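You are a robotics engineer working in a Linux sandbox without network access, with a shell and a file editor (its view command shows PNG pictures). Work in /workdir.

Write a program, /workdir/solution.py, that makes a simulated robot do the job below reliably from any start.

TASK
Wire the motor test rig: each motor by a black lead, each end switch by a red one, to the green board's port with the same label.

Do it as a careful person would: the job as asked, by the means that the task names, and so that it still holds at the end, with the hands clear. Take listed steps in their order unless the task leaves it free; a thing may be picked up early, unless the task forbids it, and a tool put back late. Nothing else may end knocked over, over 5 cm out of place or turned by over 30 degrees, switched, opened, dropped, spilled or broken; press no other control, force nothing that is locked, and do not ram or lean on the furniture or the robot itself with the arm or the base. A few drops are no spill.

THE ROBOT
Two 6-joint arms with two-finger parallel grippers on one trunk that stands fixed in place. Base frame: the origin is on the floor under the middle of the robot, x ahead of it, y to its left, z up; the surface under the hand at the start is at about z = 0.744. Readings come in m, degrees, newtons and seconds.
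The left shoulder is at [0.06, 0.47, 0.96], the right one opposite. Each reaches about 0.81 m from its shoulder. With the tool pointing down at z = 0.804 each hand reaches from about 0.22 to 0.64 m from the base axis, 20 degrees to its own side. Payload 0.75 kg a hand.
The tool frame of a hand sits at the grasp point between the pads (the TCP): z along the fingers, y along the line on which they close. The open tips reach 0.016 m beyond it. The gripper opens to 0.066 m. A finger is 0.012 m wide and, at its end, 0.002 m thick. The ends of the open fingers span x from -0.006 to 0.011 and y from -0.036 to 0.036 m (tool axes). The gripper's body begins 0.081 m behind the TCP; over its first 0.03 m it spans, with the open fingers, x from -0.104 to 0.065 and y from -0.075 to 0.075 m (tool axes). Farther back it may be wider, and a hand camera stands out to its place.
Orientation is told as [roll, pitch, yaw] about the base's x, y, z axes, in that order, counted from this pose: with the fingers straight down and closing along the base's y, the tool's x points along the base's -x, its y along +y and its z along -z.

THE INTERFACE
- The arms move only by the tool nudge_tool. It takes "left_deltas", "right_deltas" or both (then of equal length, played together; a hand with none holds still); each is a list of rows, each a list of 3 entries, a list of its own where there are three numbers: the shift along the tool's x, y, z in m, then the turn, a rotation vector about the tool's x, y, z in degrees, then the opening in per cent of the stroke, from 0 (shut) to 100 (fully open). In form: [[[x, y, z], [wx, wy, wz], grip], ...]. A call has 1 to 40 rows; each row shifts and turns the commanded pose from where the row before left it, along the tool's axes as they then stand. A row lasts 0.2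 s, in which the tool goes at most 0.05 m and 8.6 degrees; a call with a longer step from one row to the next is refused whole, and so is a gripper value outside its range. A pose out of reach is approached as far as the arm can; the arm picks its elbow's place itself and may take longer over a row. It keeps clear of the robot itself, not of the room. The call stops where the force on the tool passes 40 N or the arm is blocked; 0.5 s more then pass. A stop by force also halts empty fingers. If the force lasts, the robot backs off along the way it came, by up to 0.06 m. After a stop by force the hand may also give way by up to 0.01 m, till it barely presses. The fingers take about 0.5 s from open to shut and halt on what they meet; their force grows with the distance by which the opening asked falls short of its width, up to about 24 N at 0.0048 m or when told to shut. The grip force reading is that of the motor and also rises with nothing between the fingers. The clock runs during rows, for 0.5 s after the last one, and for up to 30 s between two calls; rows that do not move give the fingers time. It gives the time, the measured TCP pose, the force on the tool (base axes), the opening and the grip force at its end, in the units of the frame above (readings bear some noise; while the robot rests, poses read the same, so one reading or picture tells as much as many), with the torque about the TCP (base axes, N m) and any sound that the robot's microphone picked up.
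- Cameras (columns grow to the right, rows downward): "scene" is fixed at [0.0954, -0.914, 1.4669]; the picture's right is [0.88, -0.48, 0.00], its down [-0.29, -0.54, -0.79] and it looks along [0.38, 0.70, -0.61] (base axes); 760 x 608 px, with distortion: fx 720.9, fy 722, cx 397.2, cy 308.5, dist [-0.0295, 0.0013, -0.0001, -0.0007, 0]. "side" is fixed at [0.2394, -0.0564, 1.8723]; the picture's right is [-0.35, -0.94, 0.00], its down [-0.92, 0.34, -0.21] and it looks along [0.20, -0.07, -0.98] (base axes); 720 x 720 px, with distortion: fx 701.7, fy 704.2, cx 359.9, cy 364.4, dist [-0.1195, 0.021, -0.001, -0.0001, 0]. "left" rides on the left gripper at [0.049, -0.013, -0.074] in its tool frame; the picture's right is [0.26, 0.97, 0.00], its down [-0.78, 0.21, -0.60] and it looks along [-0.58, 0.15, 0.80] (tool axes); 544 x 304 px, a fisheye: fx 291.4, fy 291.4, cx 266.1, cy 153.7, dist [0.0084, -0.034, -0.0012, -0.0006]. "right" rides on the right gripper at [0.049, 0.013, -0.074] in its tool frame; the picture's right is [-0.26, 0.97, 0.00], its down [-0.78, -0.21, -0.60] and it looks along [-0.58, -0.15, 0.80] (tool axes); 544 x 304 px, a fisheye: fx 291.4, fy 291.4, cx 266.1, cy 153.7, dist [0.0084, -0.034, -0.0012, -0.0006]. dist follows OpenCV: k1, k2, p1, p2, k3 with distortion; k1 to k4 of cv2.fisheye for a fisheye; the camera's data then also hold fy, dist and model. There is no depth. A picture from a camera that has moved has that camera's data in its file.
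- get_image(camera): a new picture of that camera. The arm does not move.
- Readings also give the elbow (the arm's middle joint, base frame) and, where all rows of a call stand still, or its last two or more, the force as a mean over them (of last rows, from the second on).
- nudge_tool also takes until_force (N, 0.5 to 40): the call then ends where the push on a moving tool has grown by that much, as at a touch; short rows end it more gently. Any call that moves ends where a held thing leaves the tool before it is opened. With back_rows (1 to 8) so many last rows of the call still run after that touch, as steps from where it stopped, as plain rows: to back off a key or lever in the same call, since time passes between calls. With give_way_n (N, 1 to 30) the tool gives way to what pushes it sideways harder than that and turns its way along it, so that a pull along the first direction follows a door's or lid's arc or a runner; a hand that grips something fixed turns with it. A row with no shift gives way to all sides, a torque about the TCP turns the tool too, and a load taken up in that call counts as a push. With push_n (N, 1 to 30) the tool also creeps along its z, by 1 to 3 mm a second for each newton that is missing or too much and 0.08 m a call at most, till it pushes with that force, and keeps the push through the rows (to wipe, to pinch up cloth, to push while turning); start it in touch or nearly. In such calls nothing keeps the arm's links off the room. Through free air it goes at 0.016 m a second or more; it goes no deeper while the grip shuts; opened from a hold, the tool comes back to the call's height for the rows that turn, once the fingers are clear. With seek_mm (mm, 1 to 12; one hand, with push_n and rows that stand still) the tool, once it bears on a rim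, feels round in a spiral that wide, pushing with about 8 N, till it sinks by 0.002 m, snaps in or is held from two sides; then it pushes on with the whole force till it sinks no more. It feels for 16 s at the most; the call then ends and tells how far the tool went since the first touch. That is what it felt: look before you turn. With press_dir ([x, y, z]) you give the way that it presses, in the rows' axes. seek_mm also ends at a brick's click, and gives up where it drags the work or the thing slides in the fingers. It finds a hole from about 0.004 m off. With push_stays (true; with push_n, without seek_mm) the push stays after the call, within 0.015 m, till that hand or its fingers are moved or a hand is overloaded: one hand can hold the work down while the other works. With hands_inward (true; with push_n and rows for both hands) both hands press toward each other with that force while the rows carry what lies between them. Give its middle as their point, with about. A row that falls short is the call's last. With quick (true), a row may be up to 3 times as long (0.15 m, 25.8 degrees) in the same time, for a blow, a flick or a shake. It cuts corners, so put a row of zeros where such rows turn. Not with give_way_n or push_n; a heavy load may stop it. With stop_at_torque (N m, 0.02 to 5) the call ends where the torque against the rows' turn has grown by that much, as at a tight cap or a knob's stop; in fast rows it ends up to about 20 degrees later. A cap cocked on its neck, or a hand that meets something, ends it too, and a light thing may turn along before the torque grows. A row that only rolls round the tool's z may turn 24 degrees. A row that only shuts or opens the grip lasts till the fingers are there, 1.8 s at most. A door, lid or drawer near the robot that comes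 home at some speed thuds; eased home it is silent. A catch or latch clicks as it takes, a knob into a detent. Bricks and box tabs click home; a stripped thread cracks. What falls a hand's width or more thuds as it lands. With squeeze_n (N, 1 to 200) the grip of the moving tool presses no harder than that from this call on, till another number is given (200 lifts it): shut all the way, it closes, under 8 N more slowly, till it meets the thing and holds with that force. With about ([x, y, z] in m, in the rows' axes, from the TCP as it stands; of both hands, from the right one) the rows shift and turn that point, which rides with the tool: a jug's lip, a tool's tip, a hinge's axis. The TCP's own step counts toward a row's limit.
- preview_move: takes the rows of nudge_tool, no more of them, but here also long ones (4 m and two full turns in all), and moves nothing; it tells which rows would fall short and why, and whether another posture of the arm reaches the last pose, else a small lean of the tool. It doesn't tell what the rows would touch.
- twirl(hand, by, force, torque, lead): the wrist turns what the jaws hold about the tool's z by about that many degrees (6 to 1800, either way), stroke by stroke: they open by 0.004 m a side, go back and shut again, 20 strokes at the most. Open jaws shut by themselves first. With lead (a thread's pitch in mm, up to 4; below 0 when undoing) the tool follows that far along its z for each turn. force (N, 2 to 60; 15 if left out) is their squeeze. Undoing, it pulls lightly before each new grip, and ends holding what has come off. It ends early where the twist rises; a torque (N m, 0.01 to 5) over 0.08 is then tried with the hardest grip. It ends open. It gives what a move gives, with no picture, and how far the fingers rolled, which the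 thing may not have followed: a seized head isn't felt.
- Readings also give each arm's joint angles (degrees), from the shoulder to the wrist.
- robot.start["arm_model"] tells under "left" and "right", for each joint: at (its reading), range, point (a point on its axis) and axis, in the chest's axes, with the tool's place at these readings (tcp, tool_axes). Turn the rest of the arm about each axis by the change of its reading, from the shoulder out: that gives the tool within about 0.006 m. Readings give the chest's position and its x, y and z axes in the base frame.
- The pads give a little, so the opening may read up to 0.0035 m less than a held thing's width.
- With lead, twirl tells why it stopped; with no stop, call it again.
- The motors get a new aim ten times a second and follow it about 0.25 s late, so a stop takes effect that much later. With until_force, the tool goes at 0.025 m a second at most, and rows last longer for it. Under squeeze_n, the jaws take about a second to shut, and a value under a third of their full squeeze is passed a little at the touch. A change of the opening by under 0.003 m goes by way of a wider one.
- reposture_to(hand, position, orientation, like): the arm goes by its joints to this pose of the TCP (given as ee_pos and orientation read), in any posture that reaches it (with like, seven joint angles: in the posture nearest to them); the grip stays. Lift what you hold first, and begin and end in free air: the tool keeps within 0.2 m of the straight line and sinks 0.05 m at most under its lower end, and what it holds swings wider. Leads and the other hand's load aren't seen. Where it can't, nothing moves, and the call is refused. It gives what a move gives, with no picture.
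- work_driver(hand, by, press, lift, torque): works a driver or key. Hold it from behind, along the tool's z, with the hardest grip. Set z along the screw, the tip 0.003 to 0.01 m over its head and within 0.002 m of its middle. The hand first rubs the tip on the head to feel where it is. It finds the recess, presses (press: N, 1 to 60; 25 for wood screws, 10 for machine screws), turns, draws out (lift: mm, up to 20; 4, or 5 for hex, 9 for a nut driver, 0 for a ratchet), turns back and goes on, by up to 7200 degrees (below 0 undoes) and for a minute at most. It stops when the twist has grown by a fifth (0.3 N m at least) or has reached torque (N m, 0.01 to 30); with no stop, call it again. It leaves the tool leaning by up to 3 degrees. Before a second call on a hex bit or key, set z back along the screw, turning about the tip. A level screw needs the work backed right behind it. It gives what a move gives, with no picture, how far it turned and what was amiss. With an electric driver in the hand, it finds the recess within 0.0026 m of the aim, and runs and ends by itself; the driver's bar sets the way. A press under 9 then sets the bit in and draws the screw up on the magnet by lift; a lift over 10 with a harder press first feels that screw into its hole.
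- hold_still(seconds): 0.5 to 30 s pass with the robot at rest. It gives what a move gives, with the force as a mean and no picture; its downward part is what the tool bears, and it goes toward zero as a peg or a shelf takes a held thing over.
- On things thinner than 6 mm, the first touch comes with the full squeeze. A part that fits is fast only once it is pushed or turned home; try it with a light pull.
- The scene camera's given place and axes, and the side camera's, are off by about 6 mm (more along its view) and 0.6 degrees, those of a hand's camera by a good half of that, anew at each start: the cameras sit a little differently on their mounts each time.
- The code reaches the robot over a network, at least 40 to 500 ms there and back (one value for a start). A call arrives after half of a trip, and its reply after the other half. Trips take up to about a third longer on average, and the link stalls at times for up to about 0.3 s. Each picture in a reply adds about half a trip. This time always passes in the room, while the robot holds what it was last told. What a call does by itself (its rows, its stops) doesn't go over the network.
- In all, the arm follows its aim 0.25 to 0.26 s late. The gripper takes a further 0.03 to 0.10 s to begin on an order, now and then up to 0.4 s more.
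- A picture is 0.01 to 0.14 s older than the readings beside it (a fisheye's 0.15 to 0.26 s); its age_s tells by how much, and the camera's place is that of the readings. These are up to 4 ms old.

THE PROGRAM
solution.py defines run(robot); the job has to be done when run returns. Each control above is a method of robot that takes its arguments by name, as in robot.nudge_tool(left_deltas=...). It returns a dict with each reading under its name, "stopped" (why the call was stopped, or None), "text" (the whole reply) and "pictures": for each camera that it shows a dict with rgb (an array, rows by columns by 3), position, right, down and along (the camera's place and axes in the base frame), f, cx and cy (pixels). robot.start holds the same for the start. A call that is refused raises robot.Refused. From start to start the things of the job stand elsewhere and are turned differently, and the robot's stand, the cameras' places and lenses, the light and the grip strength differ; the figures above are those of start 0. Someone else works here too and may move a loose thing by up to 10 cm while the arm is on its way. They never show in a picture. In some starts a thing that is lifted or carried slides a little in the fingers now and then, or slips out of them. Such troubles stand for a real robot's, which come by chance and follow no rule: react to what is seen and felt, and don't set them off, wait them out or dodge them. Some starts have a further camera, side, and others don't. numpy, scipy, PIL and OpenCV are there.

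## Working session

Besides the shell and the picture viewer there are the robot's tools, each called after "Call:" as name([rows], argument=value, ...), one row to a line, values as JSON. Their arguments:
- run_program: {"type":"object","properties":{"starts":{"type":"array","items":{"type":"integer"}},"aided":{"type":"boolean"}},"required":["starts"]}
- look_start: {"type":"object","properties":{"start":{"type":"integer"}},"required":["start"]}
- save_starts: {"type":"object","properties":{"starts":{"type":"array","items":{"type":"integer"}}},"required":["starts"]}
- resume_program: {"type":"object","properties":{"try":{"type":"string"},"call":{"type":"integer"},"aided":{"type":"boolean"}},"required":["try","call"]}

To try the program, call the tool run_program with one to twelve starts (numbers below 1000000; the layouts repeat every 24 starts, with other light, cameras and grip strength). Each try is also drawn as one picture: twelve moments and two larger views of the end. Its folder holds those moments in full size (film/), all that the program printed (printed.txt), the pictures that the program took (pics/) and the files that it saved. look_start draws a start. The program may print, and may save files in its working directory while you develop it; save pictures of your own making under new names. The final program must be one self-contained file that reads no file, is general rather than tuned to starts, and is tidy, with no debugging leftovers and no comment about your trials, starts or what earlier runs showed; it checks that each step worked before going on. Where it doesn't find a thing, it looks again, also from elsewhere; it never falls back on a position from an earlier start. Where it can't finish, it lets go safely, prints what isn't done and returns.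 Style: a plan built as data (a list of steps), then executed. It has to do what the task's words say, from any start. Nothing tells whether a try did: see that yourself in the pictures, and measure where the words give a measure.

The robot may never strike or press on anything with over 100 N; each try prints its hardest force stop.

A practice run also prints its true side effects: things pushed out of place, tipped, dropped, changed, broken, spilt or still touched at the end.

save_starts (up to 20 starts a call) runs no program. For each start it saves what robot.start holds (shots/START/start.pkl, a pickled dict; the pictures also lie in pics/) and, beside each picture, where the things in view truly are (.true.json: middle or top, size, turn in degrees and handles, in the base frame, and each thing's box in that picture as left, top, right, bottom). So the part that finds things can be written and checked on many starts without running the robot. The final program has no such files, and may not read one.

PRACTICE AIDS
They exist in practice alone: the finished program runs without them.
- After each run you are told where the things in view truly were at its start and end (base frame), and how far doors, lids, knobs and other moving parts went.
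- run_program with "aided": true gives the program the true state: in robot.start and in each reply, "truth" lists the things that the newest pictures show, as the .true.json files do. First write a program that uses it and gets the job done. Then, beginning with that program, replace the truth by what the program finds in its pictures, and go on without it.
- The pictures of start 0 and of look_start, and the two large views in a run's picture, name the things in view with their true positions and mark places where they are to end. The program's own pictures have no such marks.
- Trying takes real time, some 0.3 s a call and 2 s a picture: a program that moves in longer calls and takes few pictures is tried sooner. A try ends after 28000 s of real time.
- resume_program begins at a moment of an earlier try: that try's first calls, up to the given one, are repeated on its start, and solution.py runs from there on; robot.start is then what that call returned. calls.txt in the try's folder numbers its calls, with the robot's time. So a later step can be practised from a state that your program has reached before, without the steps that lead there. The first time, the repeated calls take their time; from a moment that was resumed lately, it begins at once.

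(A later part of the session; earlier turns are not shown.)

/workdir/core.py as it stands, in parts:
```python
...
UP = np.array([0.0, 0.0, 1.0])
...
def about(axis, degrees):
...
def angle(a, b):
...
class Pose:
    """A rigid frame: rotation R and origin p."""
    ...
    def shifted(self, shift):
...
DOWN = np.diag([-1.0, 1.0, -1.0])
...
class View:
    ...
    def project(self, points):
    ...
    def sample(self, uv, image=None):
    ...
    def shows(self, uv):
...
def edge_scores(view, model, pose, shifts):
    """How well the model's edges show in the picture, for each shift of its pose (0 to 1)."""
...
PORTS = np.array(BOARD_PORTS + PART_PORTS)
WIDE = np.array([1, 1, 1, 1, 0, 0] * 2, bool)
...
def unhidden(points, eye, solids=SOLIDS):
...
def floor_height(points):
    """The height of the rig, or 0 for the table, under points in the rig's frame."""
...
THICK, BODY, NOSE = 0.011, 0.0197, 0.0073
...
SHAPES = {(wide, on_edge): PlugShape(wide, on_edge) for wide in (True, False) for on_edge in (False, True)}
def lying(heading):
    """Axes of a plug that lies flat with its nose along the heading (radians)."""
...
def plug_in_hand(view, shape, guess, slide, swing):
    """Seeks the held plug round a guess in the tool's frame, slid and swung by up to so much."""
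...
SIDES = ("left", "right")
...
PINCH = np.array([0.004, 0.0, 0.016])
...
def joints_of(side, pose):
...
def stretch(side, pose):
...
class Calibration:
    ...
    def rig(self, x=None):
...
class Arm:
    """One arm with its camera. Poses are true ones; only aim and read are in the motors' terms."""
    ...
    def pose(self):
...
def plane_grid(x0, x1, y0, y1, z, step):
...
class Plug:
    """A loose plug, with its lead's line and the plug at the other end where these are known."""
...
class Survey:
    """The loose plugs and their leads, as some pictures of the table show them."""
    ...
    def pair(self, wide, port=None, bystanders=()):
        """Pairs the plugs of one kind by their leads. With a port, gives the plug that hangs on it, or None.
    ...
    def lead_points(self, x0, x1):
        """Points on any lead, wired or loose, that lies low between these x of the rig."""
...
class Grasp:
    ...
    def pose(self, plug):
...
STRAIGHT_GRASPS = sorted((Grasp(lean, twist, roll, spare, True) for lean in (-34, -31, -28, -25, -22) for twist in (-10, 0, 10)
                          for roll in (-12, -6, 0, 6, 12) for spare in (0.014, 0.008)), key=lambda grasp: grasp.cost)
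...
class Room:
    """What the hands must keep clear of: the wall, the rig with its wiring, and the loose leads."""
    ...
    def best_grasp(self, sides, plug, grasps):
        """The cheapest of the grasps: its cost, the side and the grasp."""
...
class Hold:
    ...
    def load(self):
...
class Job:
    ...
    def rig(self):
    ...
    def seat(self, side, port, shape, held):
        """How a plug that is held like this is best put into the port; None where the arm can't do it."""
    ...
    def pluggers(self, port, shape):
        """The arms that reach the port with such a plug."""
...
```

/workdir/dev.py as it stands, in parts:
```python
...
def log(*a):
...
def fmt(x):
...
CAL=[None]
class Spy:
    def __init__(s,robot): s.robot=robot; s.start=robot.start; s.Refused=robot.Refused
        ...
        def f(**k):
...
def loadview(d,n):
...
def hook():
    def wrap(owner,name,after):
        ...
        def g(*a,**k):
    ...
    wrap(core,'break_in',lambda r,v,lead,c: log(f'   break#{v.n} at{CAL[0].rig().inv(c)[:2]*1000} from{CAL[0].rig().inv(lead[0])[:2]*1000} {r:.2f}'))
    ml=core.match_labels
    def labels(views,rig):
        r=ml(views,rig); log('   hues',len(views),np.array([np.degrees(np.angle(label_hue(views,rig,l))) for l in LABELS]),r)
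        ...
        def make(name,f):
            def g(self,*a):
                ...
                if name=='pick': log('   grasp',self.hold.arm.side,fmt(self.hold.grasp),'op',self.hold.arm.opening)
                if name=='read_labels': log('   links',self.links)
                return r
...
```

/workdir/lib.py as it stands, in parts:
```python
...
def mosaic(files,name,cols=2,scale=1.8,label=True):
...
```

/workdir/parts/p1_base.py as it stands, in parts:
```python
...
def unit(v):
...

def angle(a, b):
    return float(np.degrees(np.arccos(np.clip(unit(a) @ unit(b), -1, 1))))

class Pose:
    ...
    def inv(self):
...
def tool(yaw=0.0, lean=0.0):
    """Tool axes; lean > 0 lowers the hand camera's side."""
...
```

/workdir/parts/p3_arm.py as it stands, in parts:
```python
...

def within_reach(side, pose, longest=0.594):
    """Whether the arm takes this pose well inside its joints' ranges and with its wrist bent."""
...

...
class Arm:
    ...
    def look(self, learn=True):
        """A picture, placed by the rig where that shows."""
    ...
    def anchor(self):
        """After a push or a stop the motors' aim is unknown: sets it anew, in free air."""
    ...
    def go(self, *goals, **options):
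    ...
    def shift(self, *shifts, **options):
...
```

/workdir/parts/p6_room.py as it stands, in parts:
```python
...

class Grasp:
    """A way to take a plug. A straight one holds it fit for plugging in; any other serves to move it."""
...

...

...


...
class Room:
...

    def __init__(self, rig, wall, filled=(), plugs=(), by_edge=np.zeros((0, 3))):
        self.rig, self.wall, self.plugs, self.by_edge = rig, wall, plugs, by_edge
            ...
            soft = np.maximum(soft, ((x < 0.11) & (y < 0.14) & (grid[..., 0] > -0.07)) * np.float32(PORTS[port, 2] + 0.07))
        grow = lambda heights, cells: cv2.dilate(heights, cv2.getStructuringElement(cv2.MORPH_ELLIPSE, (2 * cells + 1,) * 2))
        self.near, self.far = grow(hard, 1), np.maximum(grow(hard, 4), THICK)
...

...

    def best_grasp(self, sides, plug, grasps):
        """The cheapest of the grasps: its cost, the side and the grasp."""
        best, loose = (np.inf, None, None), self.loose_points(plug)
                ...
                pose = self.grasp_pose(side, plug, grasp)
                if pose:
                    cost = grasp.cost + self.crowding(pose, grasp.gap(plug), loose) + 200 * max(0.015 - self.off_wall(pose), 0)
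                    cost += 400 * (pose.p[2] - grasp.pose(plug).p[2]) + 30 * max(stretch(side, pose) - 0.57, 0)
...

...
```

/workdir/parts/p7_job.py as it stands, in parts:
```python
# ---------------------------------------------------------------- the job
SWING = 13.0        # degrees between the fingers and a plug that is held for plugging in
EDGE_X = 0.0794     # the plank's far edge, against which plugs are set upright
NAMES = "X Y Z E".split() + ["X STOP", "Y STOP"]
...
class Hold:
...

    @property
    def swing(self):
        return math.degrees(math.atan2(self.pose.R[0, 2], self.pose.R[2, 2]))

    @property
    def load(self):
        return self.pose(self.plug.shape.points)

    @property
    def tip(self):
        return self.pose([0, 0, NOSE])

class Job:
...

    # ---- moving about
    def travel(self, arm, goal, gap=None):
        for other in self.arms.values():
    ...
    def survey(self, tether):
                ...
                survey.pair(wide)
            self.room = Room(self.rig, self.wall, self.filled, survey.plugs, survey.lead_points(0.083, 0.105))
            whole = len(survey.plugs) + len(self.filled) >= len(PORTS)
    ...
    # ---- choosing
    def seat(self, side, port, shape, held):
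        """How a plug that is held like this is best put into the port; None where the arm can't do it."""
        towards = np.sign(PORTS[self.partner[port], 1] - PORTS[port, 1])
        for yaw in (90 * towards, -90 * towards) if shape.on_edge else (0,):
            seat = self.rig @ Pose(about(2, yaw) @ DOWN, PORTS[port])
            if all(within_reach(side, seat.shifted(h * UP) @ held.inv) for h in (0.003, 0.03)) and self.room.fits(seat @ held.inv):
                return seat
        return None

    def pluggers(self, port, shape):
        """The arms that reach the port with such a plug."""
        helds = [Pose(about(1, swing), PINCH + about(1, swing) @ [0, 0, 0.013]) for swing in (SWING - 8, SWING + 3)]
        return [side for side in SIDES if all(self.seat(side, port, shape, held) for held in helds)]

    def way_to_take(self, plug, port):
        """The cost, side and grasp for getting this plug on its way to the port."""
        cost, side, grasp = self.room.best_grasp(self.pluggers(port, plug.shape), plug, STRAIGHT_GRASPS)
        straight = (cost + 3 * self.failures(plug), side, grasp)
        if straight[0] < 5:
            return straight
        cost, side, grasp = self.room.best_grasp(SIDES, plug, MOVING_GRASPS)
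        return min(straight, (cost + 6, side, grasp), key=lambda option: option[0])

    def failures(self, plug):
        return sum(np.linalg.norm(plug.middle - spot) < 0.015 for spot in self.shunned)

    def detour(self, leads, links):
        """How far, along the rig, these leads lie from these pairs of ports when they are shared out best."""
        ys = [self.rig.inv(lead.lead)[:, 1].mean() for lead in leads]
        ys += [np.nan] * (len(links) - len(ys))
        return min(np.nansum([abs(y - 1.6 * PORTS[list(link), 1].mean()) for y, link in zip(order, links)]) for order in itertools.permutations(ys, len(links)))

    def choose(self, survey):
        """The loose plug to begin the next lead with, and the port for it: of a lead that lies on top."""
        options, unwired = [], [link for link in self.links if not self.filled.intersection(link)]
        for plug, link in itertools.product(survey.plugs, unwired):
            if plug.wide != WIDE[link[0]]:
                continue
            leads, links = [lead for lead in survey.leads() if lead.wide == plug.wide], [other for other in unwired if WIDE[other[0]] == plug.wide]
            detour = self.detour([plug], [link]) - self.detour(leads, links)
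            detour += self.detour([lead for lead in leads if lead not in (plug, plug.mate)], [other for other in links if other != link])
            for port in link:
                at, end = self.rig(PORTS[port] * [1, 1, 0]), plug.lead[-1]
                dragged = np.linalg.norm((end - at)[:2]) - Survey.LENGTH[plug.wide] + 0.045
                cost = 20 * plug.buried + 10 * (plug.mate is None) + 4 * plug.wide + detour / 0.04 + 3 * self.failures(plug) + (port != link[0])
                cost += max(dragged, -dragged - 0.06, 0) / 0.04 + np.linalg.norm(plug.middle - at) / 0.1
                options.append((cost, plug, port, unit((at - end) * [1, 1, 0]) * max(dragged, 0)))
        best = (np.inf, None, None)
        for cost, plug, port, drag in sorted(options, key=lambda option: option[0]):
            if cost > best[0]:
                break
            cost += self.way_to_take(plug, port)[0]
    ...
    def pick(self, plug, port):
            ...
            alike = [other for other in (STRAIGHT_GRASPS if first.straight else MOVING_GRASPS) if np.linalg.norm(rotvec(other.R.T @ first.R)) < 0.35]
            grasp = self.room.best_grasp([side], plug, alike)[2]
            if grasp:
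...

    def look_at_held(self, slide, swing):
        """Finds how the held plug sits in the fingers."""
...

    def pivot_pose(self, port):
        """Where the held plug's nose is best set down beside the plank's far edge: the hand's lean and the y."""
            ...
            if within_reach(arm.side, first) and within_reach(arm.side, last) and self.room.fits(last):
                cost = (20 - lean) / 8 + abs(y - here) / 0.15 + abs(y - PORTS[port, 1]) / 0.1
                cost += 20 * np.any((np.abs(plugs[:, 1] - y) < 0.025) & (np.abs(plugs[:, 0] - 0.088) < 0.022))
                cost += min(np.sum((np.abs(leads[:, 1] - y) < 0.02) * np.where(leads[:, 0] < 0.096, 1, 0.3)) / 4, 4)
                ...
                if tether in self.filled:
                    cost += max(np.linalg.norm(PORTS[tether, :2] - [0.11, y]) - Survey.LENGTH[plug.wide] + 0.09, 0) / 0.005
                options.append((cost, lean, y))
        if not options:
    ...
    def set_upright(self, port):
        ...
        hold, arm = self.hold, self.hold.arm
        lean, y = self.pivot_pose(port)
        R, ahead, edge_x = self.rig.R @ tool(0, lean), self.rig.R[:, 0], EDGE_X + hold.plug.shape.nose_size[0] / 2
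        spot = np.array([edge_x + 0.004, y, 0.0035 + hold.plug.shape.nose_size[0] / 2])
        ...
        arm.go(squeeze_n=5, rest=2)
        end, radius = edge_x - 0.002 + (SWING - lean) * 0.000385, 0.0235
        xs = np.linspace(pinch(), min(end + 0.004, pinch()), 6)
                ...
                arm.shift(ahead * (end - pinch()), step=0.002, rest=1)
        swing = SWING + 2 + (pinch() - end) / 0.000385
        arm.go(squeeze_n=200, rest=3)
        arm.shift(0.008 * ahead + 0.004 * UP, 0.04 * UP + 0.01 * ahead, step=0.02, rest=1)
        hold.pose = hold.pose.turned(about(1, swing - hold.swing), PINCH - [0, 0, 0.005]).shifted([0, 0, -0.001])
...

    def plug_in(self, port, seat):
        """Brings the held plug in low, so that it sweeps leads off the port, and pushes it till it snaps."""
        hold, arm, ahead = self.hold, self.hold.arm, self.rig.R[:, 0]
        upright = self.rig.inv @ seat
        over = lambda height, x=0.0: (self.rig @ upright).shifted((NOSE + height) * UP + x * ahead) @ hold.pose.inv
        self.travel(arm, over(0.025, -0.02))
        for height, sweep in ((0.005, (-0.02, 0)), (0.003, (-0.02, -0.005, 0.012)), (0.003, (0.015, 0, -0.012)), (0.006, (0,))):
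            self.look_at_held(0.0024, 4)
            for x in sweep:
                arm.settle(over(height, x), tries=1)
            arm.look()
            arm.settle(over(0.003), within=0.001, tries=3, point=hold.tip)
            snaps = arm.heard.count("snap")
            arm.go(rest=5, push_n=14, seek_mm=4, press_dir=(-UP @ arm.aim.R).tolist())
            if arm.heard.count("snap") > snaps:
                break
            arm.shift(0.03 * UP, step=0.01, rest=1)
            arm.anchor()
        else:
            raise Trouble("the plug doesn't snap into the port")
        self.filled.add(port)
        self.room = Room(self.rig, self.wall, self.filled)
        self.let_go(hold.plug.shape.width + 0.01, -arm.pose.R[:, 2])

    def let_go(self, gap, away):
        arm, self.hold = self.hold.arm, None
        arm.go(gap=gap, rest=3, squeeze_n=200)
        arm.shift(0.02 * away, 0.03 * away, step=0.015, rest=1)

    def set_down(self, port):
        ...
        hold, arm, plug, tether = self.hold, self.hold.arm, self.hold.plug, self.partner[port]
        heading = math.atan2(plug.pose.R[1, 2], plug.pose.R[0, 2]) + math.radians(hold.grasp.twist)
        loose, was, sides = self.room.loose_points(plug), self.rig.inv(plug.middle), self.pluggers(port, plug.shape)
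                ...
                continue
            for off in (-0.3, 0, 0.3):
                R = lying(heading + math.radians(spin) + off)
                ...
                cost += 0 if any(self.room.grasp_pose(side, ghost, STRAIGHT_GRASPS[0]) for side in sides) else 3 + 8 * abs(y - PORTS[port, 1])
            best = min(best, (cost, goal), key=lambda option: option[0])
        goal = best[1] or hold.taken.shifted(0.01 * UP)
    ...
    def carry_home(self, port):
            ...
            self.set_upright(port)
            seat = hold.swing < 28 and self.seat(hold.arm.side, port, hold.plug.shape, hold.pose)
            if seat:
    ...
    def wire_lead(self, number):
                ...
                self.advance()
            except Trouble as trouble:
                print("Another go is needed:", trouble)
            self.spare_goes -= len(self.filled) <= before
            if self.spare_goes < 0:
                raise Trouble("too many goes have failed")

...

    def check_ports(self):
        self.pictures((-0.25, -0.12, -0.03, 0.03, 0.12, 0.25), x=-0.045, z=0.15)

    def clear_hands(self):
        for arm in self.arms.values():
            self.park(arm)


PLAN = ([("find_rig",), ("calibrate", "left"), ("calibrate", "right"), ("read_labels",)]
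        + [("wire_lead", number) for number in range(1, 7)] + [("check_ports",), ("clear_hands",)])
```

View /workdir/v/m.png

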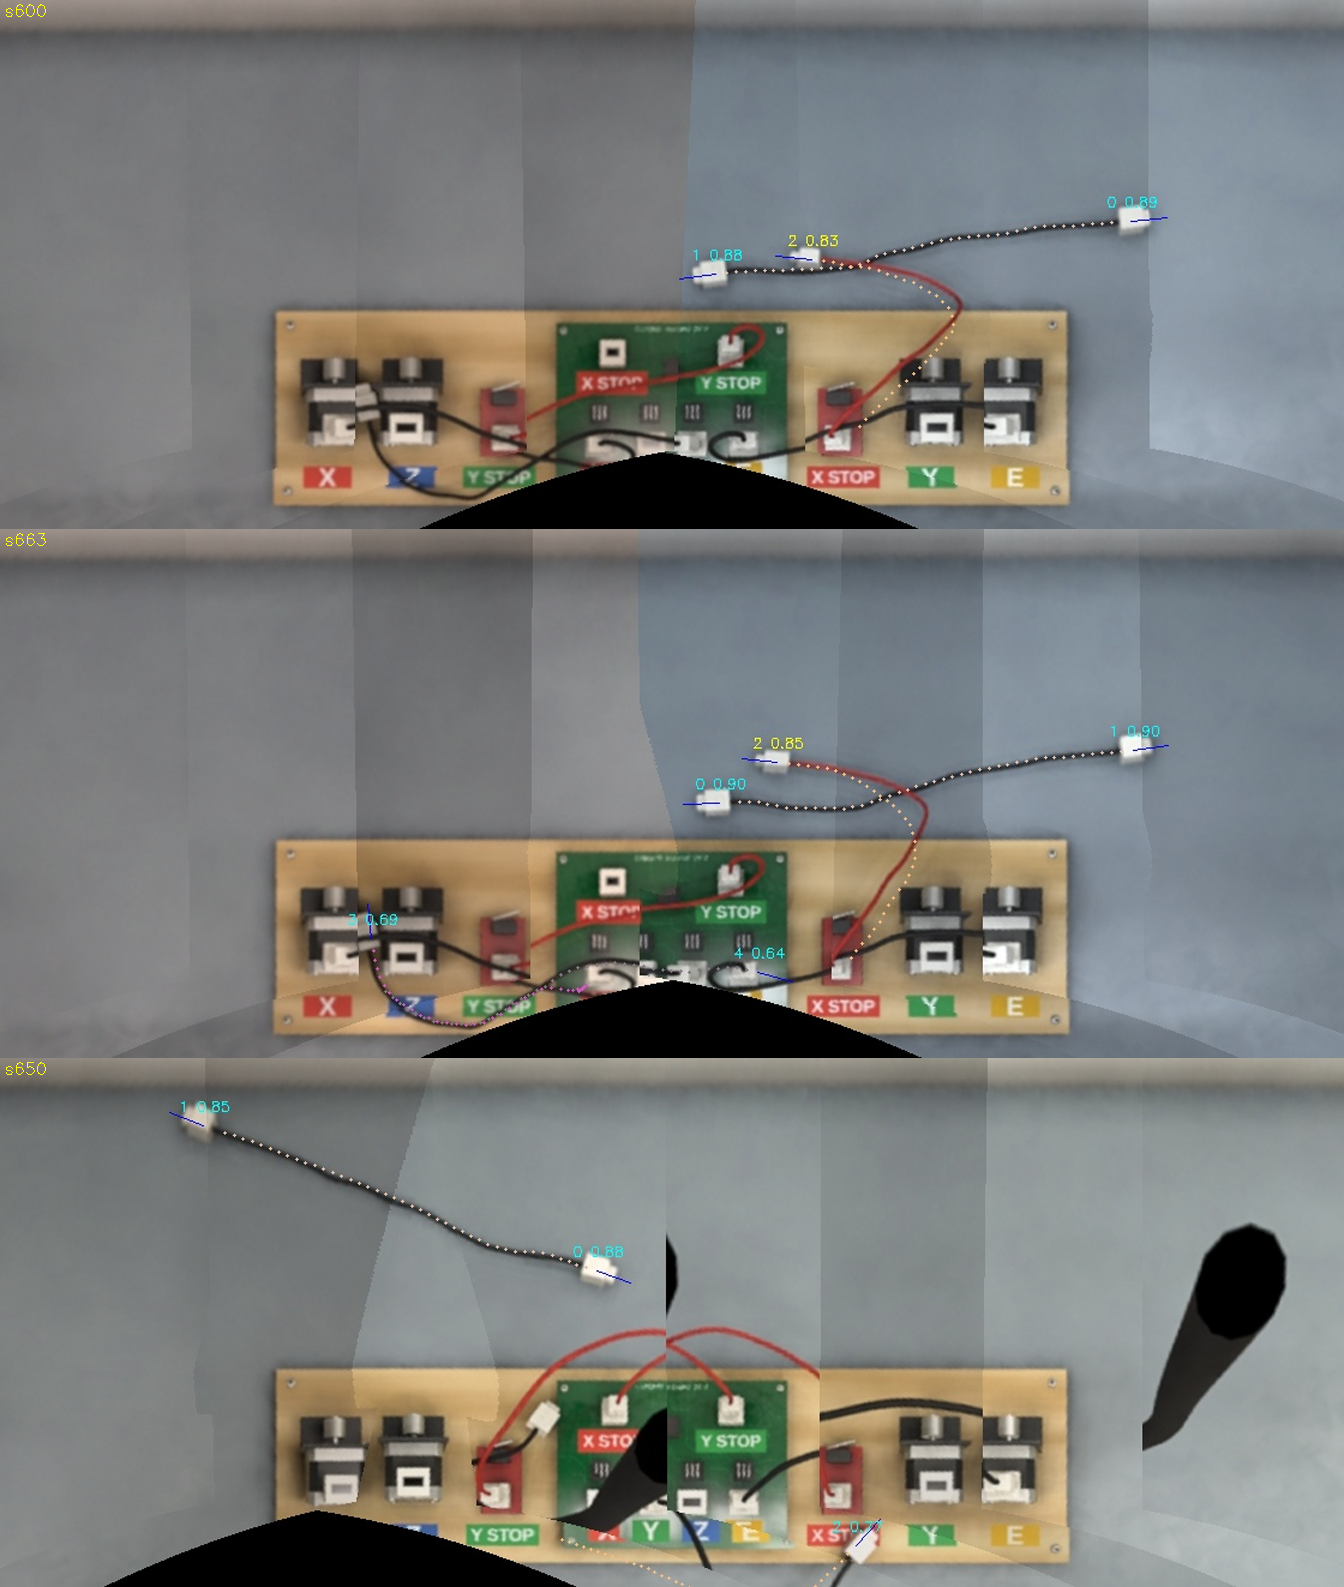

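```bash
cd /workdir; cat > off.py <<'E'
"""offline restore of a job + survey from a run dir"""
import sys,pickle,glob,numpy as np
sys.path.insert(0,'/workdir')
import dev,core
from core import *
class Dummy: pass
def restore(d,sn):
    st=max(f for f in glob.glob(d+'/st[0-9]*.pkl') if int(f.split('/st')[-1][:-4])<=sn) if True else None
    st=sorted((int(f.split('/st')[-1][:-4]),f) for f in glob.glob(d+'/st[0-9]*.pkl') if int(f.split('/st')[-1][:-4])<=sn)[-1][1]
    D=pickle.load(open(st,'rb')); job=Job.__new__(Job); job.arms={}
    for s,x in D.pop('arms').items():
        a=Arm.__new__(Arm); a.__dict__.update(x); job.arms[s]=a
    job.__dict__.update(D); dev.CAL[0]=job.calibration
    views=[dev.loadview(d,n) for n in pickle.load(open(f'{d}/s{sn:03d}.pkl','rb'))['views']]
    return job,views
def survey(job,views):
    tether=next((p for p in sorted(job.filled) if job.partner[p] not in job.filled),None)
    S=Survey(views,job.rig,job.wall,job.filled); plug=None if tether is None else S.pair(WIDE[tether],tether,job.bystanders)
    for w in {False,True}-{None if tether is None else WIDE[tether]}: S.pair(w)
    job.room=Room(job.rig,job.wall,job.filled,S.plugs,S.lead_points(0.083,0.105))
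    return S,plug,tether
E
cat > t8.py <<'E'
from off import *
job,views=restore('runs/020_start4',600); S,plug,t=survey(job,views); port=job.partner[t]
print(job.rig.p,dev.fmt(plug),job.pluggers(port,plug.shape))
for side in SIDES:
    print(side,job.room.best_grasp([side],plug,STRAIGHT_GRASPS)[0], [ (round(stretch(side,g.pose(plug)),3),joints_of(side,g.pose(plug))[3:].round()) for g in STRAIGHT_GRASPS[:2]])
    for sw in (5,10,16,20):
        held=Pose(about(1, sw), PINCH + about(1, sw) @ [0, 0, 0.013]); seat=job.rig@Pose(DOWN,PORTS[port])
        print('  ',sw,[round(stretch(side,seat.shifted(h*UP)@held.inv),3) for h in (0.003,0.03)])
E
python3 t8.py
```

```text
[0.3 0.  0.7] r[ 124.2 -116.     5.2]h85 ['left']
left inf [(0.784, array([ 15., 112.,  37.])), (0.792, array([ 17., 114.,  38.]))]
   5 [0.5, 0.502]
   10 [0.489, 0.492]
   16 [0.476, 0.479]
   20 [0.469, 0.471]
right 4.765897992172103 [(0.467, array([40., 37., 98.])), (0.461, array([47., 36., 92.]))]
   5 [0.612, 0.614]
   10 [0.603, 0.605]
   16 [0.593, 0.595]
   20 [0.587, 0.589]
```

```bash
cd /workdir; cat > t9.py <<'E'
from off import *
from lib import *
ims=[]
for s in (5,0,2):
    d=f'runs/020_start{s}'; D=pickle.load(open(sorted(glob.glob(d+'/st[0-9]*.pkl'))[-1],'rb')); rig=D['calibration'].rig()
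    v=View(load(s)['pictures']['scene']|dict(rgb=cv2.imread(d+'/end_scene.jpg')[...,::-1].copy()))
    y,z=np.meshgrid(np.arange(0.36,-0.36,-0.0005),np.arange(0.2,0,-0.0005)); P=rig(np.stack([np.full_like(y,-0.022),y,z],-1))
    im=np.clip(v.sample(v.project(P),v.rgb.astype(np.float32))*1.5,0,255).astype(np.uint8)
    for h in (0.05,0.1,0.15): im[int((0.2-h)/0.0005),::4]=(255,255,0)
    ims.append(im)
mosaic(ims,'m',1,1)
E
python3 t9.py
```

```text
(no output)
```

View /workdir/v/m.png

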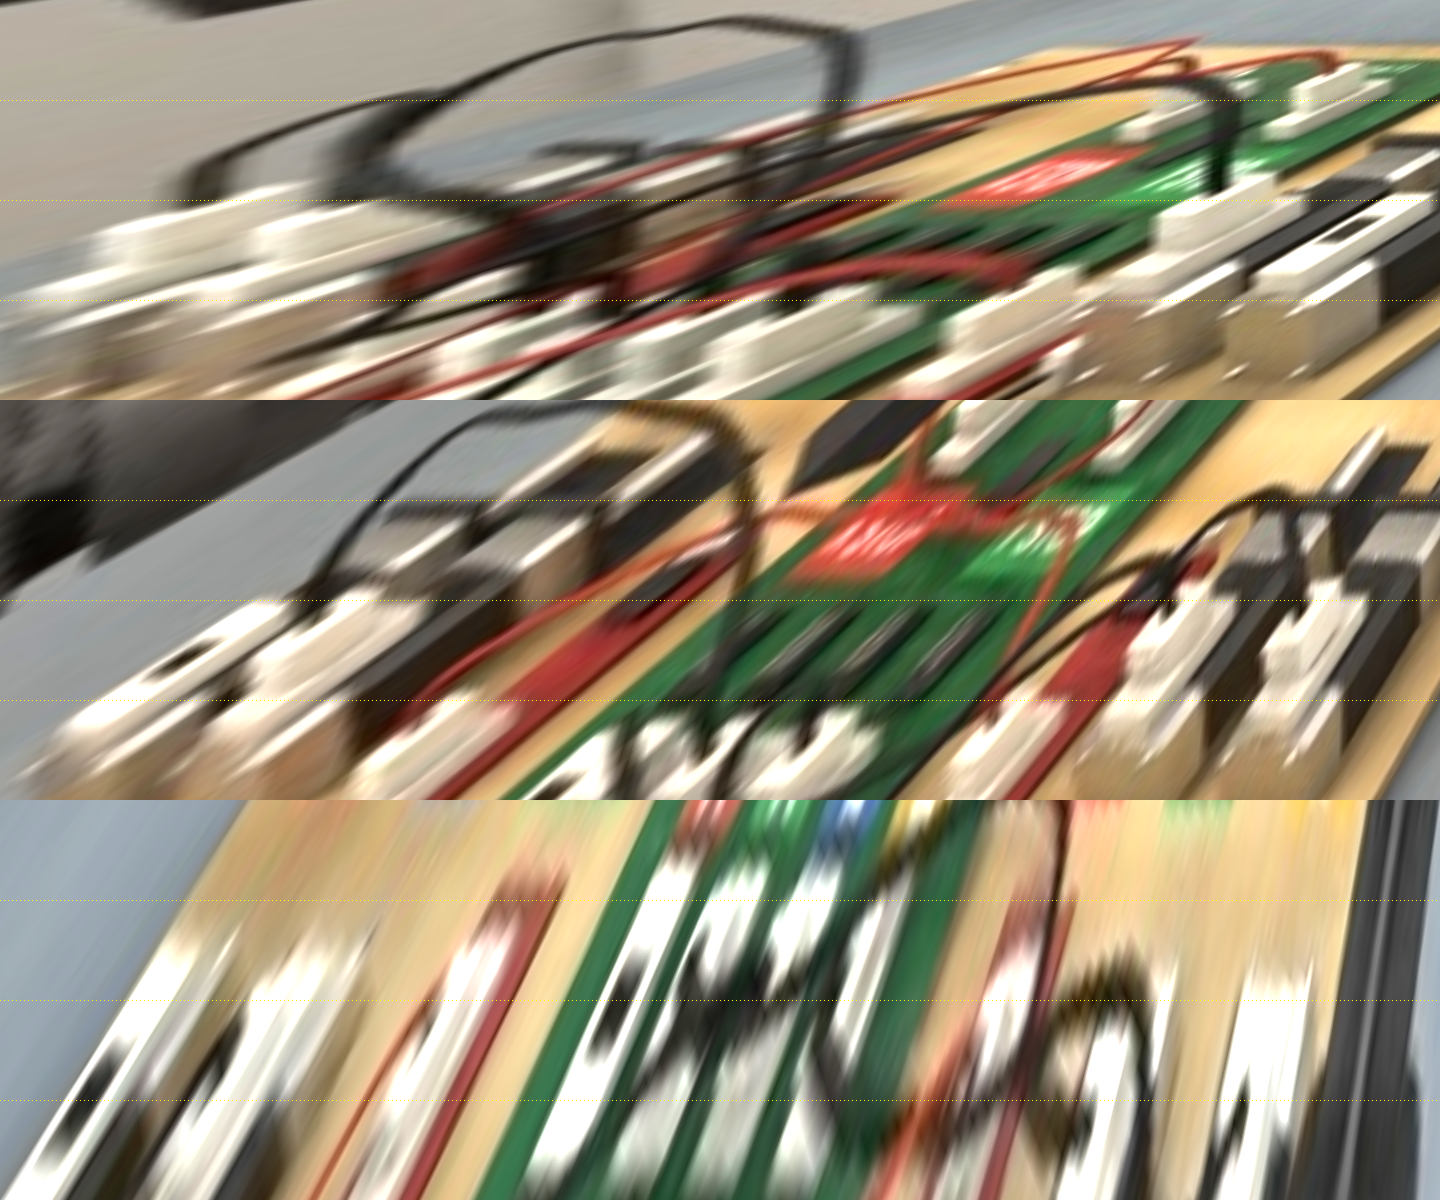

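```bash
cd /workdir; cat > t10.py <<'E'
from off import *
def port_signs(view, rig, port):
    p, long = PORTS[port], (0.0137 if WIDE[port] else 0.0096)
    slot = p + plane_grid(-0.002, 0.0021, -long/2+0.0012, long/2-0.001, 0, 0.001).reshape(-1,3)
    rim = p + np.array([(x,y,0) for x in (-0.0065,0.0065) for y in np.linspace(-0.006,0.006,7)])
    u,w=view.project(rig(slot)),view.project(rig(rim))
    if not (view.shows(u).all() and view.shows(w).all() and unhidden(slot+0.001*UP, rig.inv(view.pose.p)).all()): return None
    a,b=view.sample(u).min(-1),view.sample(w).min(-1)
    return np.percentile(a,75)/np.percentile(b,75), np.percentile(b,25)/np.percentile(b,75), np.percentile(b,75)
for s in (0,2,5):
    d=f'runs/020_start{s}'; ns=sorted(int(f[-7:-4]) for f in glob.glob(d+'/p[0-9]*.png'))[-6:]
    views=[dev.loadview(d,n) for n in ns]; rig=views[-1].rigpose
    for port in range(12):
        out=[]; sh=SHAPES[WIDE[port],False]; seat=rig@Pose(DOWN,PORTS[port]); hs=np.arange(-0.003,0.0081,0.0005); tot=[]
        for v in views:
            r=port_signs(v,rig,port); ang=angle(v.pose.p-seat.p,UP)
            if r and ang<50:
                out.append(f'{ang:.0f}:{r[0]:.2f},{r[1]:.2f},{r[2]:.0f}'); tot.append(edge_scores(v,sh,seat,hs[:,None]*UP))
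        t=np.mean(tot,0) if tot else hs*0
        print(s,port,f'h {hs[t.argmax()]*1000:.1f} sc {t.max():.2f}',' '.join(out))
E
python3 t10.py
```

```text
0 0 h -3.0 sc 0.47 24:0.19,0.91,194 14:0.12,0.91,176 40:0.18,0.88,220 41:0.48,0.92,208
0 1 h 2.0 sc 0.45 15:1.11,0.90,144 33:0.66,0.76,177 47:0.81,0.80,154
0 2 h 2.0 sc 0.58 22:1.25,0.29,129 14:1.21,0.27,145 25:1.04,0.90,152 47:0.41,0.83,149
0 3 h 7.0 sc 0.60 46:0.90,0.91,131 18:1.28,0.27,128 42:0.94,0.41,125
0 4 h 1.0 sc 0.54 37:0.84,0.70,116 31:1.05,0.23,114
0 5 h 2.0 sc 0.63 38:0.91,0.83,124 32:0.94,0.80,148
0 6 h 8.0 sc 0.32 23:0.21,0.97,154
0 7 h -1.0 sc 0.55 47:0.75,0.79,151 18:1.06,0.94,145
0 8 h 1.0 sc 0.54 19:0.90,0.79,149
0 9 h -1.0 sc 0.38 24:1.00,0.91,142
0 10 h 1.5 sc 0.60 15:1.08,0.86,146 39:0.74,0.75,171 27:0.82,0.80,164
0 11 h 4.0 sc 0.58 18:1.15,0.85,152 27:0.83,0.79,164
2 0 h -3.0 sc 0.42 24:0.25,0.96,230 15:0.22,0.99,235 40:0.24,0.99,220 42:0.69,0.97,211
2 1 h -0.5 sc 0.51 16:1.10,0.92,192 33:0.82,0.75,180 47:0.76,0.77,164
2 2 h 2.0 sc 0.61 39:0.80,0.67,200 22:1.03,0.93,207 14:1.07,0.90,160 25:1.00,0.92,177 47:0.69,0.27,184
2 3 h 2.5 sc 0.50 45:0.74,0.73,178 18:1.00,0.27,145 41:1.02,0.50,124
2 4 h 2.0 sc 0.72 36:1.05,0.55,138 31:0.98,0.57,186
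2 5 h 3.5 sc 0.62 38:0.86,0.76,211 32:0.86,0.91,175
2 6 h 1.0 sc 0.32 44:0.26,0.99,213 24:0.28,0.97,171
2 7 h -0.5 sc 0.52 47:0.84,0.82,199
2 8 h 7.0 sc 0.73 20:0.80,0.25,181
2 9 h 5.0 sc 0.60 24:0.95,0.90,181
2 10 h -0.5 sc 0.58 15:1.08,0.91,169 29:0.80,0.78,193 39:0.77,0.79,162 28:0.88,0.77,166
2 11 h 2.5 sc 0.55 44:0.65,0.68,212 17:1.13,0.83,158 27:0.72,0.38,151
5 0 h 1.5 sc 0.62 24:1.10,0.86,166 13:1.12,0.96,143 41:0.63,0.37,110 41:0.83,0.82,165
5 1 h -1.0 sc 0.53 14:1.12,0.51,120 34:0.75,0.78,165 46:0.84,0.44,161
5 2 h 0.5 sc 0.66 21:1.21,0.53,129 12:1.18,0.93,125 48:1.09,0.55,104
5 3 h 3.0 sc 0.61 17:1.14,0.77,129 42:0.78,0.31,165
5 4 h 8.0 sc 0.50 36:0.92,0.75,142 30:0.90,0.51,143
5 5 h 0.0 sc 0.60 37:0.91,0.75,158 31:0.86,0.94,167
5 6 h 2.5 sc 0.59 21:1.11,0.91,137
5 7 h 3.5 sc 0.54 18:1.12,0.92,165
5 8 h 1.5 sc 0.60 19:0.99,0.86,148
5 9 h 6.5 sc 0.33 23:0.35,0.99,181
5 10 h 3.0 sc 0.59 14:1.09,0.93,160 40:0.70,0.69,162 27:0.93,0.80,176
5 11 h 5.0 sc 0.61 16:1.09,0.42,161
```

```bash
cd /workdir; rm -rf old/parts_ctx4; cp -r parts old/parts_ctx4; python3 - <<'E'
def sub(f,*pairs):
    s=open(f).read()
    for a,b in zip(pairs[::2],pairs[1::2]):
        assert s.count(a)==1,(f,a,s.count(a)); s=s.replace(a,b)
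    open(f,'w').write(s)
open('ed.py','w').write('''def sub(f,*pairs):
    f='/workdir/'+f; s=open(f).read()
    for a,b in zip(pairs[::2],pairs[1::2]):
        assert s.count(a)==1,(f,a,s.count(a)); s=s.replace(a,b)
    open(f,'w').write(s)
def cut(f,start,end,new):
    f='/workdir/'+f; s=open(f).read(); assert s.count(start)==1,(start,s.count(start)); i=s.index(start); j=s.index(end,i+1) if end else len(s)
    open(f,'w').write(s[:i]+new+s[j:])
''')
from ed import sub,cut
sub('parts/p3_arm.py','def within_reach(','''def yaw_of(side, pose):
    """The hand's yaw, counted along the way that the wrist's range lets it turn from 0."""
    q = joints_of(side, pose)
    rough = q[0] - q[5] - q[3] * math.cos(math.radians(q[4]))
    return rough + wrapped(math.degrees(math.atan2(-pose.R[0, 1], pose.R[1, 1])) - rough)

def within_reach(''')
sub('parts/p1_base.py','def angle(a, b):','''def wrapped(degrees):
    return (degrees + 180) % 360 - 180

def bearing(v):
    return math.degrees(math.atan2(v[1], v[0]))

def angle(a, b):''')
open('parts/p4_find.py','a').write('''
def slot_lightness(view, rig, port):
    """How light a port's slot looks beside its rim, about 1 with a plug in it; None where the view doesn't tell."""
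    half = 0.0057 if WIDE[port] else 0.0037
    slot = rig(PORTS[port] + plane_grid(-0.002, 0.0021, -half, half, 0, 0.001).reshape(-1, 3))
    rim = rig(PORTS[port] + [(x, y, 0) for x in (-0.0065, 0.0065) for y in np.linspace(-0.006, 0.006, 7)])
    if angle(view.pose.p - slot[0], UP) > 39 or not view.shows(view.project(np.vstack([slot, rim]))).all():
        return None
    slot, rim = (np.percentile(view.sample(view.project(points)).min(-1), (25, 75)) for points in (slot, rim))
    return slot[1] / rim[1] if rim[0] > 0.7 * rim[1] or slot[1] > 0.8 * rim[1] else None


''')
cut('parts/p6_room.py','    def __init__(self, rig, wall, filled=()','        grow = lambda','''    def __init__(self, rig, wall, filled=(), arches=(), plugs=(), by_edge=np.zeros((0, 3))):
        self.rig, self.wall, self.plugs, self.by_edge = rig, wall, plugs, by_edge
        grid = plane_grid(self.CORNER[0], -self.CORNER[0], self.CORNER[1], -self.CORNER[1], 0, self.CELL)
        hard, soft = floor_height(grid).astype(np.float32), np.zeros(grid.shape[:2], np.float32)
        for port in filled:
            x, y = np.moveaxis(np.abs(grid[..., :2] - PORTS[port, :2]), -1, 0)
            hard[(x < 0.007) & (y < 0.01)] = PORTS[port, 2] + BODY + 0.006
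            soft = np.maximum(soft, ((x < 0.11) & (y < 0.14) & (grid[..., 0] > -0.07)) * np.float32(PORTS[port, 2] + 0.07))
        for link in arches:
            under = spans(link, grid[..., 1], 0.02) & (grid[..., 0] > -0.06) & (grid[..., 0] < (0.03 if WIDE[link[0]] else 0.08))
            soft = np.maximum(soft, under * np.float32(0.15 if WIDE[link[0]] else 0.115))
''')
sub('parts/p6_room.py','class Grasp:','''def spans(link, y, margin):
    """Whether the lead between these two ports passes that y of the rig."""
    ys = PORTS[list(link), 1]
    return (y > ys.min() - margin) & (y < ys.max() + margin)


class Grasp:''',
'''    def best_grasp(self, sides, plug, grasps):
        """The cheapest of the grasps: its cost, the side and the grasp."""''','''    def best_grasp(self, sides, plug, grasps, yaw=None):
        """The cheapest of the grasps, with the hand's yaw near the given one: its cost, the side and the grasp."""''',
'''                if pose:
                    cost = grasp.cost''','''                if pose and (yaw is None or abs(yaw_of(side, pose) - yaw) < 180):
                    cost = grasp.cost''')
J='parts/p7_job.py'
sub(J,'''SWING = 13.0        # degrees between the fingers and a plug that is held for plugging in
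''','''SWINGS = (13, 19, 25)  # degrees between the fingers and a plug that is held for plugging in
''','EDGE_X = 0.0794     #','EDGE_X = 0.0794        #',
'''    # ---- moving about
''','''    @property
    def arches(self):
        return [link for link in self.links if self.filled.issuperset(link)]

    def towards(self, port):
        """Which way along the rig a port lies from its partner: 1 or -1."""
        return np.sign(PORTS[port, 1] - PORTS[self.partner[port], 1])

    # ---- moving about
''',
'self.filled, survey.plugs, survey.lead_points','self.filled, self.arches, survey.plugs, survey.lead_points')
cut(J,'    def seat(self','    def failures(','''    def seat(self, side, port, shape, held):
        """How a plug that is held like this is best put into the port; None where the arm can't do it."""
        yaws = (-90 * self.towards(port), 90 * self.towards(port)) if shape.on_edge else (0,)
        for tilt, yaw in itertools.product((0, -3, 3, -6, 6), yaws):
            seat = self.rig @ Pose(tool(yaw, tilt), PORTS[port])
            if all(within_reach(side, seat.shifted(h * UP) @ held.inv) for h in (0.003, 0.03)) and self.room.fits(seat @ held.inv):
                return seat
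        return None

    def swing_for(self, side, port, shape):
        """The swing to aim for so that this arm reaches the port, or None."""
        held = lambda swing: Pose(about(1, swing), PINCH + about(1, swing) @ [0, 0, 0.013])
        return next((swing for swing in SWINGS if all(self.seat(side, port, shape, held(swing + off)) for off in (-9, 7))), None)

    def pluggers(self, port, shape):
        """The arms that reach the port with such a plug."""
        return [side for side in SIDES if self.swing_for(side, port, shape)]

    def unwinding_yaw(self, plug, port):
        """The yaw from which the hand brings the plug to the port without winding the lead round the fingers."""
        tether, heading = self.partner[port], bearing(plug.pose.R[:, 2])
        chord = bearing(plug.middle - (self.rig(PORTS[tether]) if tether in self.filled else plug.lead[-1]))
        return chord + wrapped(heading - chord) - 180 * self.towards(port)

    def way_to_take(self, plug, port):
        """The cost, side and grasp for getting this plug on its way to the port."""
        cost, side, grasp = self.room.best_grasp(self.pluggers(port, plug.shape), plug, STRAIGHT_GRASPS, self.unwinding_yaw(plug, port))
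        straight = (cost + 3 * self.failures(plug), side, grasp)
        if straight[0] < 5:
            return straight
        cost, side, grasp = self.room.best_grasp(SIDES, plug, MOVING_GRASPS)
        return min(straight, (cost + 6, side, grasp), key=lambda option: option[0])

    def takes_straight(self, sides, spot, heading, shape, port):
        """Whether one of these arms could take a plug that lay like this straight to the port."""
        R = lying(math.radians(heading))
        ghost = Plug(Pose(R, spot + 0.01 * R[:, 2]), shape)
        ghost.lead = [spot - 0.3 * R[:, 2]]
        poses = [(side, self.room.grasp_pose(side, ghost, STRAIGHT_GRASPS[0])) for side in sides]
        return any(pose and abs(yaw_of(side, pose) - self.unwinding_yaw(ghost, port)) < 180 for side, pose in poses)

    def fit_to_end_at(self, port):
        """Whether a lead that hangs on the port's partner reaches a spot from which it is taken straight to the port."""
        shape, tether = SHAPES[WIDE[port], False], PORTS[self.partner[port]]
        reach = math.sqrt((Survey.LENGTH[WIDE[port]] - 0.06) ** 2 - (0.13 - tether[0]) ** 2)
        spot = self.rig([0.13, tether[1] + self.towards(port) * reach, THICK / 2])
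        return self.takes_straight(self.pluggers(port, shape), spot, 90 * self.towards(port), shape, port)

''')
cut(J,'        options, unwired = ','        best = (np.inf, None, None)','''        options, unwired = [], [link for link in self.links if not self.filled.intersection(link)]
        awkward = {port: not self.fit_to_end_at(self.partner[port]) for link in unwired for port in link}
        for plug, link in itertools.product(survey.plugs, unwired):
            if plug.wide != WIDE[link[0]]:
                continue
            leads, links = [lead for lead in survey.leads() if lead.wide == plug.wide], [other for other in unwired if WIDE[other[0]] == plug.wide]
            detour = self.detour([plug], [link]) - self.detour(leads, links)
            detour += self.detour([lead for lead in leads if lead not in (plug, plug.mate)], [other for other in links if other != link])
            roofed = sum(1 if PORTS[port, 2] > 0.05 else 3 for other in unwired for port in other if plug.wide and spans(link, PORTS[port, 1], -0.015))
            for port in link:
                at, end = self.rig(PORTS[port] * [1, 1, 0]), plug.lead[-1]
                dragged = np.linalg.norm((end - at)[:2]) - Survey.LENGTH[plug.wide] + 0.045
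                cost = 20 * plug.buried + 10 * (plug.mate is None) + roofed + detour / 0.04 + 3 * self.failures(plug) + 25 * awkward[port]
                cost += max(dragged, -dragged - 0.06, 0) / 0.04 + np.linalg.norm(plug.middle - at) / 0.1
                cost += 40 * (unit(plug.middle - end)[1] * self.towards(port) < -0.3)
                options.append((cost, plug, port, unit((at - end) * [1, 1, 0]) * max(dragged, 0)))
''')
sub(J,"grasp = self.room.best_grasp([side], plug, alike)[2]","grasp = self.room.best_grasp([side], plug, alike, yaw_of(side, arm.pose))[2]",
"abs(y - here) / 0.15 + abs(y - PORTS[port, 1]) / 0.1\n","abs(y - here) / 0.15 + abs(y - PORTS[port, 1]) / 0.1\n",
"""                    cost += max(np.linalg.norm(PORTS[tether, :2] - [0.11, y]) - Survey.LENGTH[plug.wide] + 0.09, 0) / 0.005
""","""                    slack = Survey.LENGTH[plug.wide] - np.linalg.norm(PORTS[tether, :2] - [0.11, y])
                    cost += max(0.09 - slack, 0) / 0.005 + max(0.14 - self.towards(port) * (y - PORTS[tether, 1]), 0) / 0.02
""",
"        lean, y = self.pivot_pose(port)\n","        (lean, y), wanted = self.pivot_pose(port), self.swing_for(arm.side, port, hold.plug.shape) or SWINGS[0]\n",
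"(SWING - lean)","(wanted - lean)","swing = SWING + 2 +","swing = wanted + (wanted - 13) / 6 +",
"arm.shift(0.008 * ahead + 0.004 * UP, 0.04 * UP + 0.01 * ahead, step=0.02, rest=1)","arm.shift(0.008 * ahead + 0.004 * UP, 0.015 * (UP + ahead), 0.02 * UP, step=0.02, rest=1)")
sub(J,"swing = wanted + (wanted - 13) / 6 +","swing = wanted +")
cut(J,'    def plug_in(self','    def let_go(','''    def plug_in(self, port, seat):
        """Comes down on the near side of the wiring, sweeps leads off the port and pushes the plug till it snaps."""
        hold, arm, ahead = self.hold, self.hold.arm, self.rig.R[:, 0]
        upright = self.rig.inv @ seat
        over = lambda height, x=0.0: (self.rig @ upright).shifted((NOSE + height) * UP + x * ahead) @ hold.pose.inv
        roofed = PORTS[port, 0] < 0 and any(spans(link, PORTS[port, 1], 0.06) for link in self.arches)
        self.travel(arm, over(0.05, -0.045) if roofed else over(0.025, -0.02))
        for attempt, (height, sweep) in enumerate(((0.005, (-0.02, 0)), (0.003, (-0.02, -0.005, 0.012)), (0.003, (0.015, 0, -0.012)), (0.006, (0,)))):
            if attempt:
                arm.settle(over(0.025, -0.025), tries=1)
            self.look_at_held(0.0012, 4, doubt=0 if attempt else 0.12)
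            for x in sweep:
                arm.settle(over(height, x), tries=1)
            arm.look()
            arm.settle(over(0.003), within=0.001, tries=3, point=hold.tip)
            snaps = arm.heard.count("snap")
            arm.go(rest=5, push_n=14, seek_mm=4, press_dir=(-UP @ arm.aim.R).tolist())
            if arm.heard.count("snap") > snaps:
                break
            arm.shift(0.03 * UP, step=0.01, rest=1)
            arm.anchor()
        else:
            raise Trouble("the plug doesn't snap into the port")
        self.filled.add(port)
        self.room = Room(self.rig, self.wall, self.filled, self.arches)
        self.let_go(hold.plug.shape.width + 0.01, -arm.pose.R[:, 2])
        arm.shift(0.015 * UP + (-0.025 if PORTS[port, 0] < 0 else 0.025) * ahead, step=0.02)

''')
cut(J,'    def look_at_held(','    def pivot_pose(','''    def look_at_held(self, slide, swing, doubt=0.0):
        """Finds how the held plug sits in the fingers; with doubt, it must fit that much better than as it was thought to sit."""
        hold, arm, plug = self.hold, self.hold.arm, self.hold.plug
        plug.shape = min((SHAPES[plug.wide, on_edge] for on_edge in (False, True)), key=lambda shape: abs(arm.opening + 0.001 - shape.width))
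        if abs(arm.opening + 0.001 - plug.shape.width) > 0.0014:
            raise Trouble("the fingers don't hold the plug by its sides")
        view, guess = arm.look(), Pose(about(1, hold.swing), hold.pose.p * [1, 0, 1])
        fit = plug_in_hand(view, plug.shape, guess, slide, swing)
        if fit.score < 0.5:
            fit = max(fit, plug_in_hand(view, plug.shape, guess, 0.008, 24), key=lambda other: other.score - 0.06 * (other is not fit))
        if fit.score < 0.35:
            raise Trouble("the held plug isn't made out")
        if fit.score > doubt + edge_scores(view, plug.shape, view.tool @ hold.pose, np.zeros((1, 3)))[0] or not doubt:
            hold.pose = view.tool.inv @ fit.pose
        x, _, z = hold.pose.inv(PINCH)
        if not (-0.022 < z < -0.007 and abs(x) < plug.shape.thick / 2 + 0.002):
            raise Trouble("the plug sits badly in the fingers")

''')
cut(J,'            for off in (-0.3, 0, 0.3):','            best = min(best, (cost, goal)','''            missed = sum(not self.takes_straight(sides, spot, heading + spin + off, plug.shape, port) for off in (-17, 0, 17))
            cost += missed * (4 + 8 * abs(y - PORTS[port, 1]) + abs(wrapped(heading + spin - 90 * self.towards(port))) / 60)
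''')
sub(J,"heading = math.atan2(plug.pose.R[1, 2], plug.pose.R[0, 2]) + math.radians(hold.grasp.twist)","heading = bearing(plug.pose.R[:, 2]) + hold.grasp.twist",
"seat = hold.swing < 28 and","seat = hold.swing < 33 and",
'''            except Trouble as trouble:
                print("Another go is needed:", trouble)
''','''            except Trouble as trouble:
                print("Another go is needed:", trouble)
            if any("pop" in arm.heard for arm in self.arms.values()):
                self.check_ports()
''')
cut(J,'    def check_ports(','    def clear_hands(','''    def check_ports(self):
        """Looks which ports have a plug in them."""
        for arm in self.arms.values():
            arm.heard = ""
        signs = {port: [] for port in self.filled}
        for ys in ((-0.25, -0.13, -0.04, 0.04, 0.13, 0.25), (-0.29, -0.2, -0.09, 0, 0.09, 0.2, 0.29)):
            for view in self.pictures(ys, x=-0.04, z=0.19):
                for port, seen in signs.items():
                    lightness = slot_lightness(view, self.rig, port)
                    seen += [] if lightness is None else [lightness]
            if all(signs.values()):
                break
        self.filled = {port for port, seen in signs.items() if not seen or np.mean(seen) > 0.55}

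''')
sub('dev.py',"                if name=='read_labels'","                if name=='check_ports': log('   filled',sorted(self.filled))\n                if name=='read_labels'",
"    ml=core.match_labels\n","    wrap(core,'slot_lightness',lambda r,v,rig,port: r is not None and r<0.75 and log(f'   slot#{v.n} {port} {r:.2f}'))\n    ml=core.match_labels\n")
sub('off.py',"job.filled,S.plugs","job.filled,job.arches,S.plugs")
E
sh build.sh; cat t7.py; cat sets.py
```

```text
ok
# offline: choose() on saved surveys
from sets import *
import dev, sets, sys
from dev import *
sets.loadview=loadview
for s in map(int,sys.argv[1:]):
    V,rig=surveyed(s); job=Job.__new__(Job); job.calibration=Calibration(*rig.p[:2],np.degrees(np.arctan2(rig.R[1,0],rig.R[0,0]))); CAL[0]=job.calibration
    job.filled=set(); job.shunned=[]; job.wall=0.322; job.links=[(10,5),(11,4),(6,0),(7,2),(8,1),(9,3)]; job.partner={a:b for l in job.links for a,b in (l,l[::-1])}
    S=Survey(V,rig,0.322,[]); S.pair(False); S.pair(True); job.room=Room(rig,0.322,(),S.plugs,S.lead_points(.083,.105)); S.bury_under_plugs()
    for c,a,b in S.crossings():
        v=S.best_views(c)[0]; S.bury(a if break_in(v,a.lead,c)>break_in(v,b.lead,c) else b,1)
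    out=[]; t=time.time()
    for k in range(6):
        try: p,port=job.choose(S)
        except Trouble as e: out.append(str(e)); break
        w=job.way_to_take(p,port); out.append(f"{fmt(p)}->{port} {w[1][0]}{'S' if w[2].straight else 'M'}{w[0]:.0f}")
        S.plugs.remove(p); p.mate in S.plugs and S.plugs.remove(p.mate); job.filled|={port,job.partner[port]}; job.room=Room(rig,0.322,job.filled,S.plugs)
        for q in S.plugs: q.buried=0
        for c,a,b in S.crossings():
            v=S.best_views(c)[0]; S.bury(a if break_in(v,a.lead,c)>break_in(v,b.lead,c) else b,1)
    print(s,f'{time.time()-t:.0f}s',match_labels(V,rig),out,flush=True)
print([[job.pluggers(p,SHAPES[True,e]) for p in range(12)] for e in (False,True)])
from sv import *
def surveyed(s):
    if s<12: d=survey(s); return d['views'],d['cal'].rig()
    d=f'/workdir/runs/019_start{s}'; D=pickle.load(open(d+'/cross.pkl','rb')); V=[loadview(d,n) for n in D['views']]; return V,V[-1].rigpose
```

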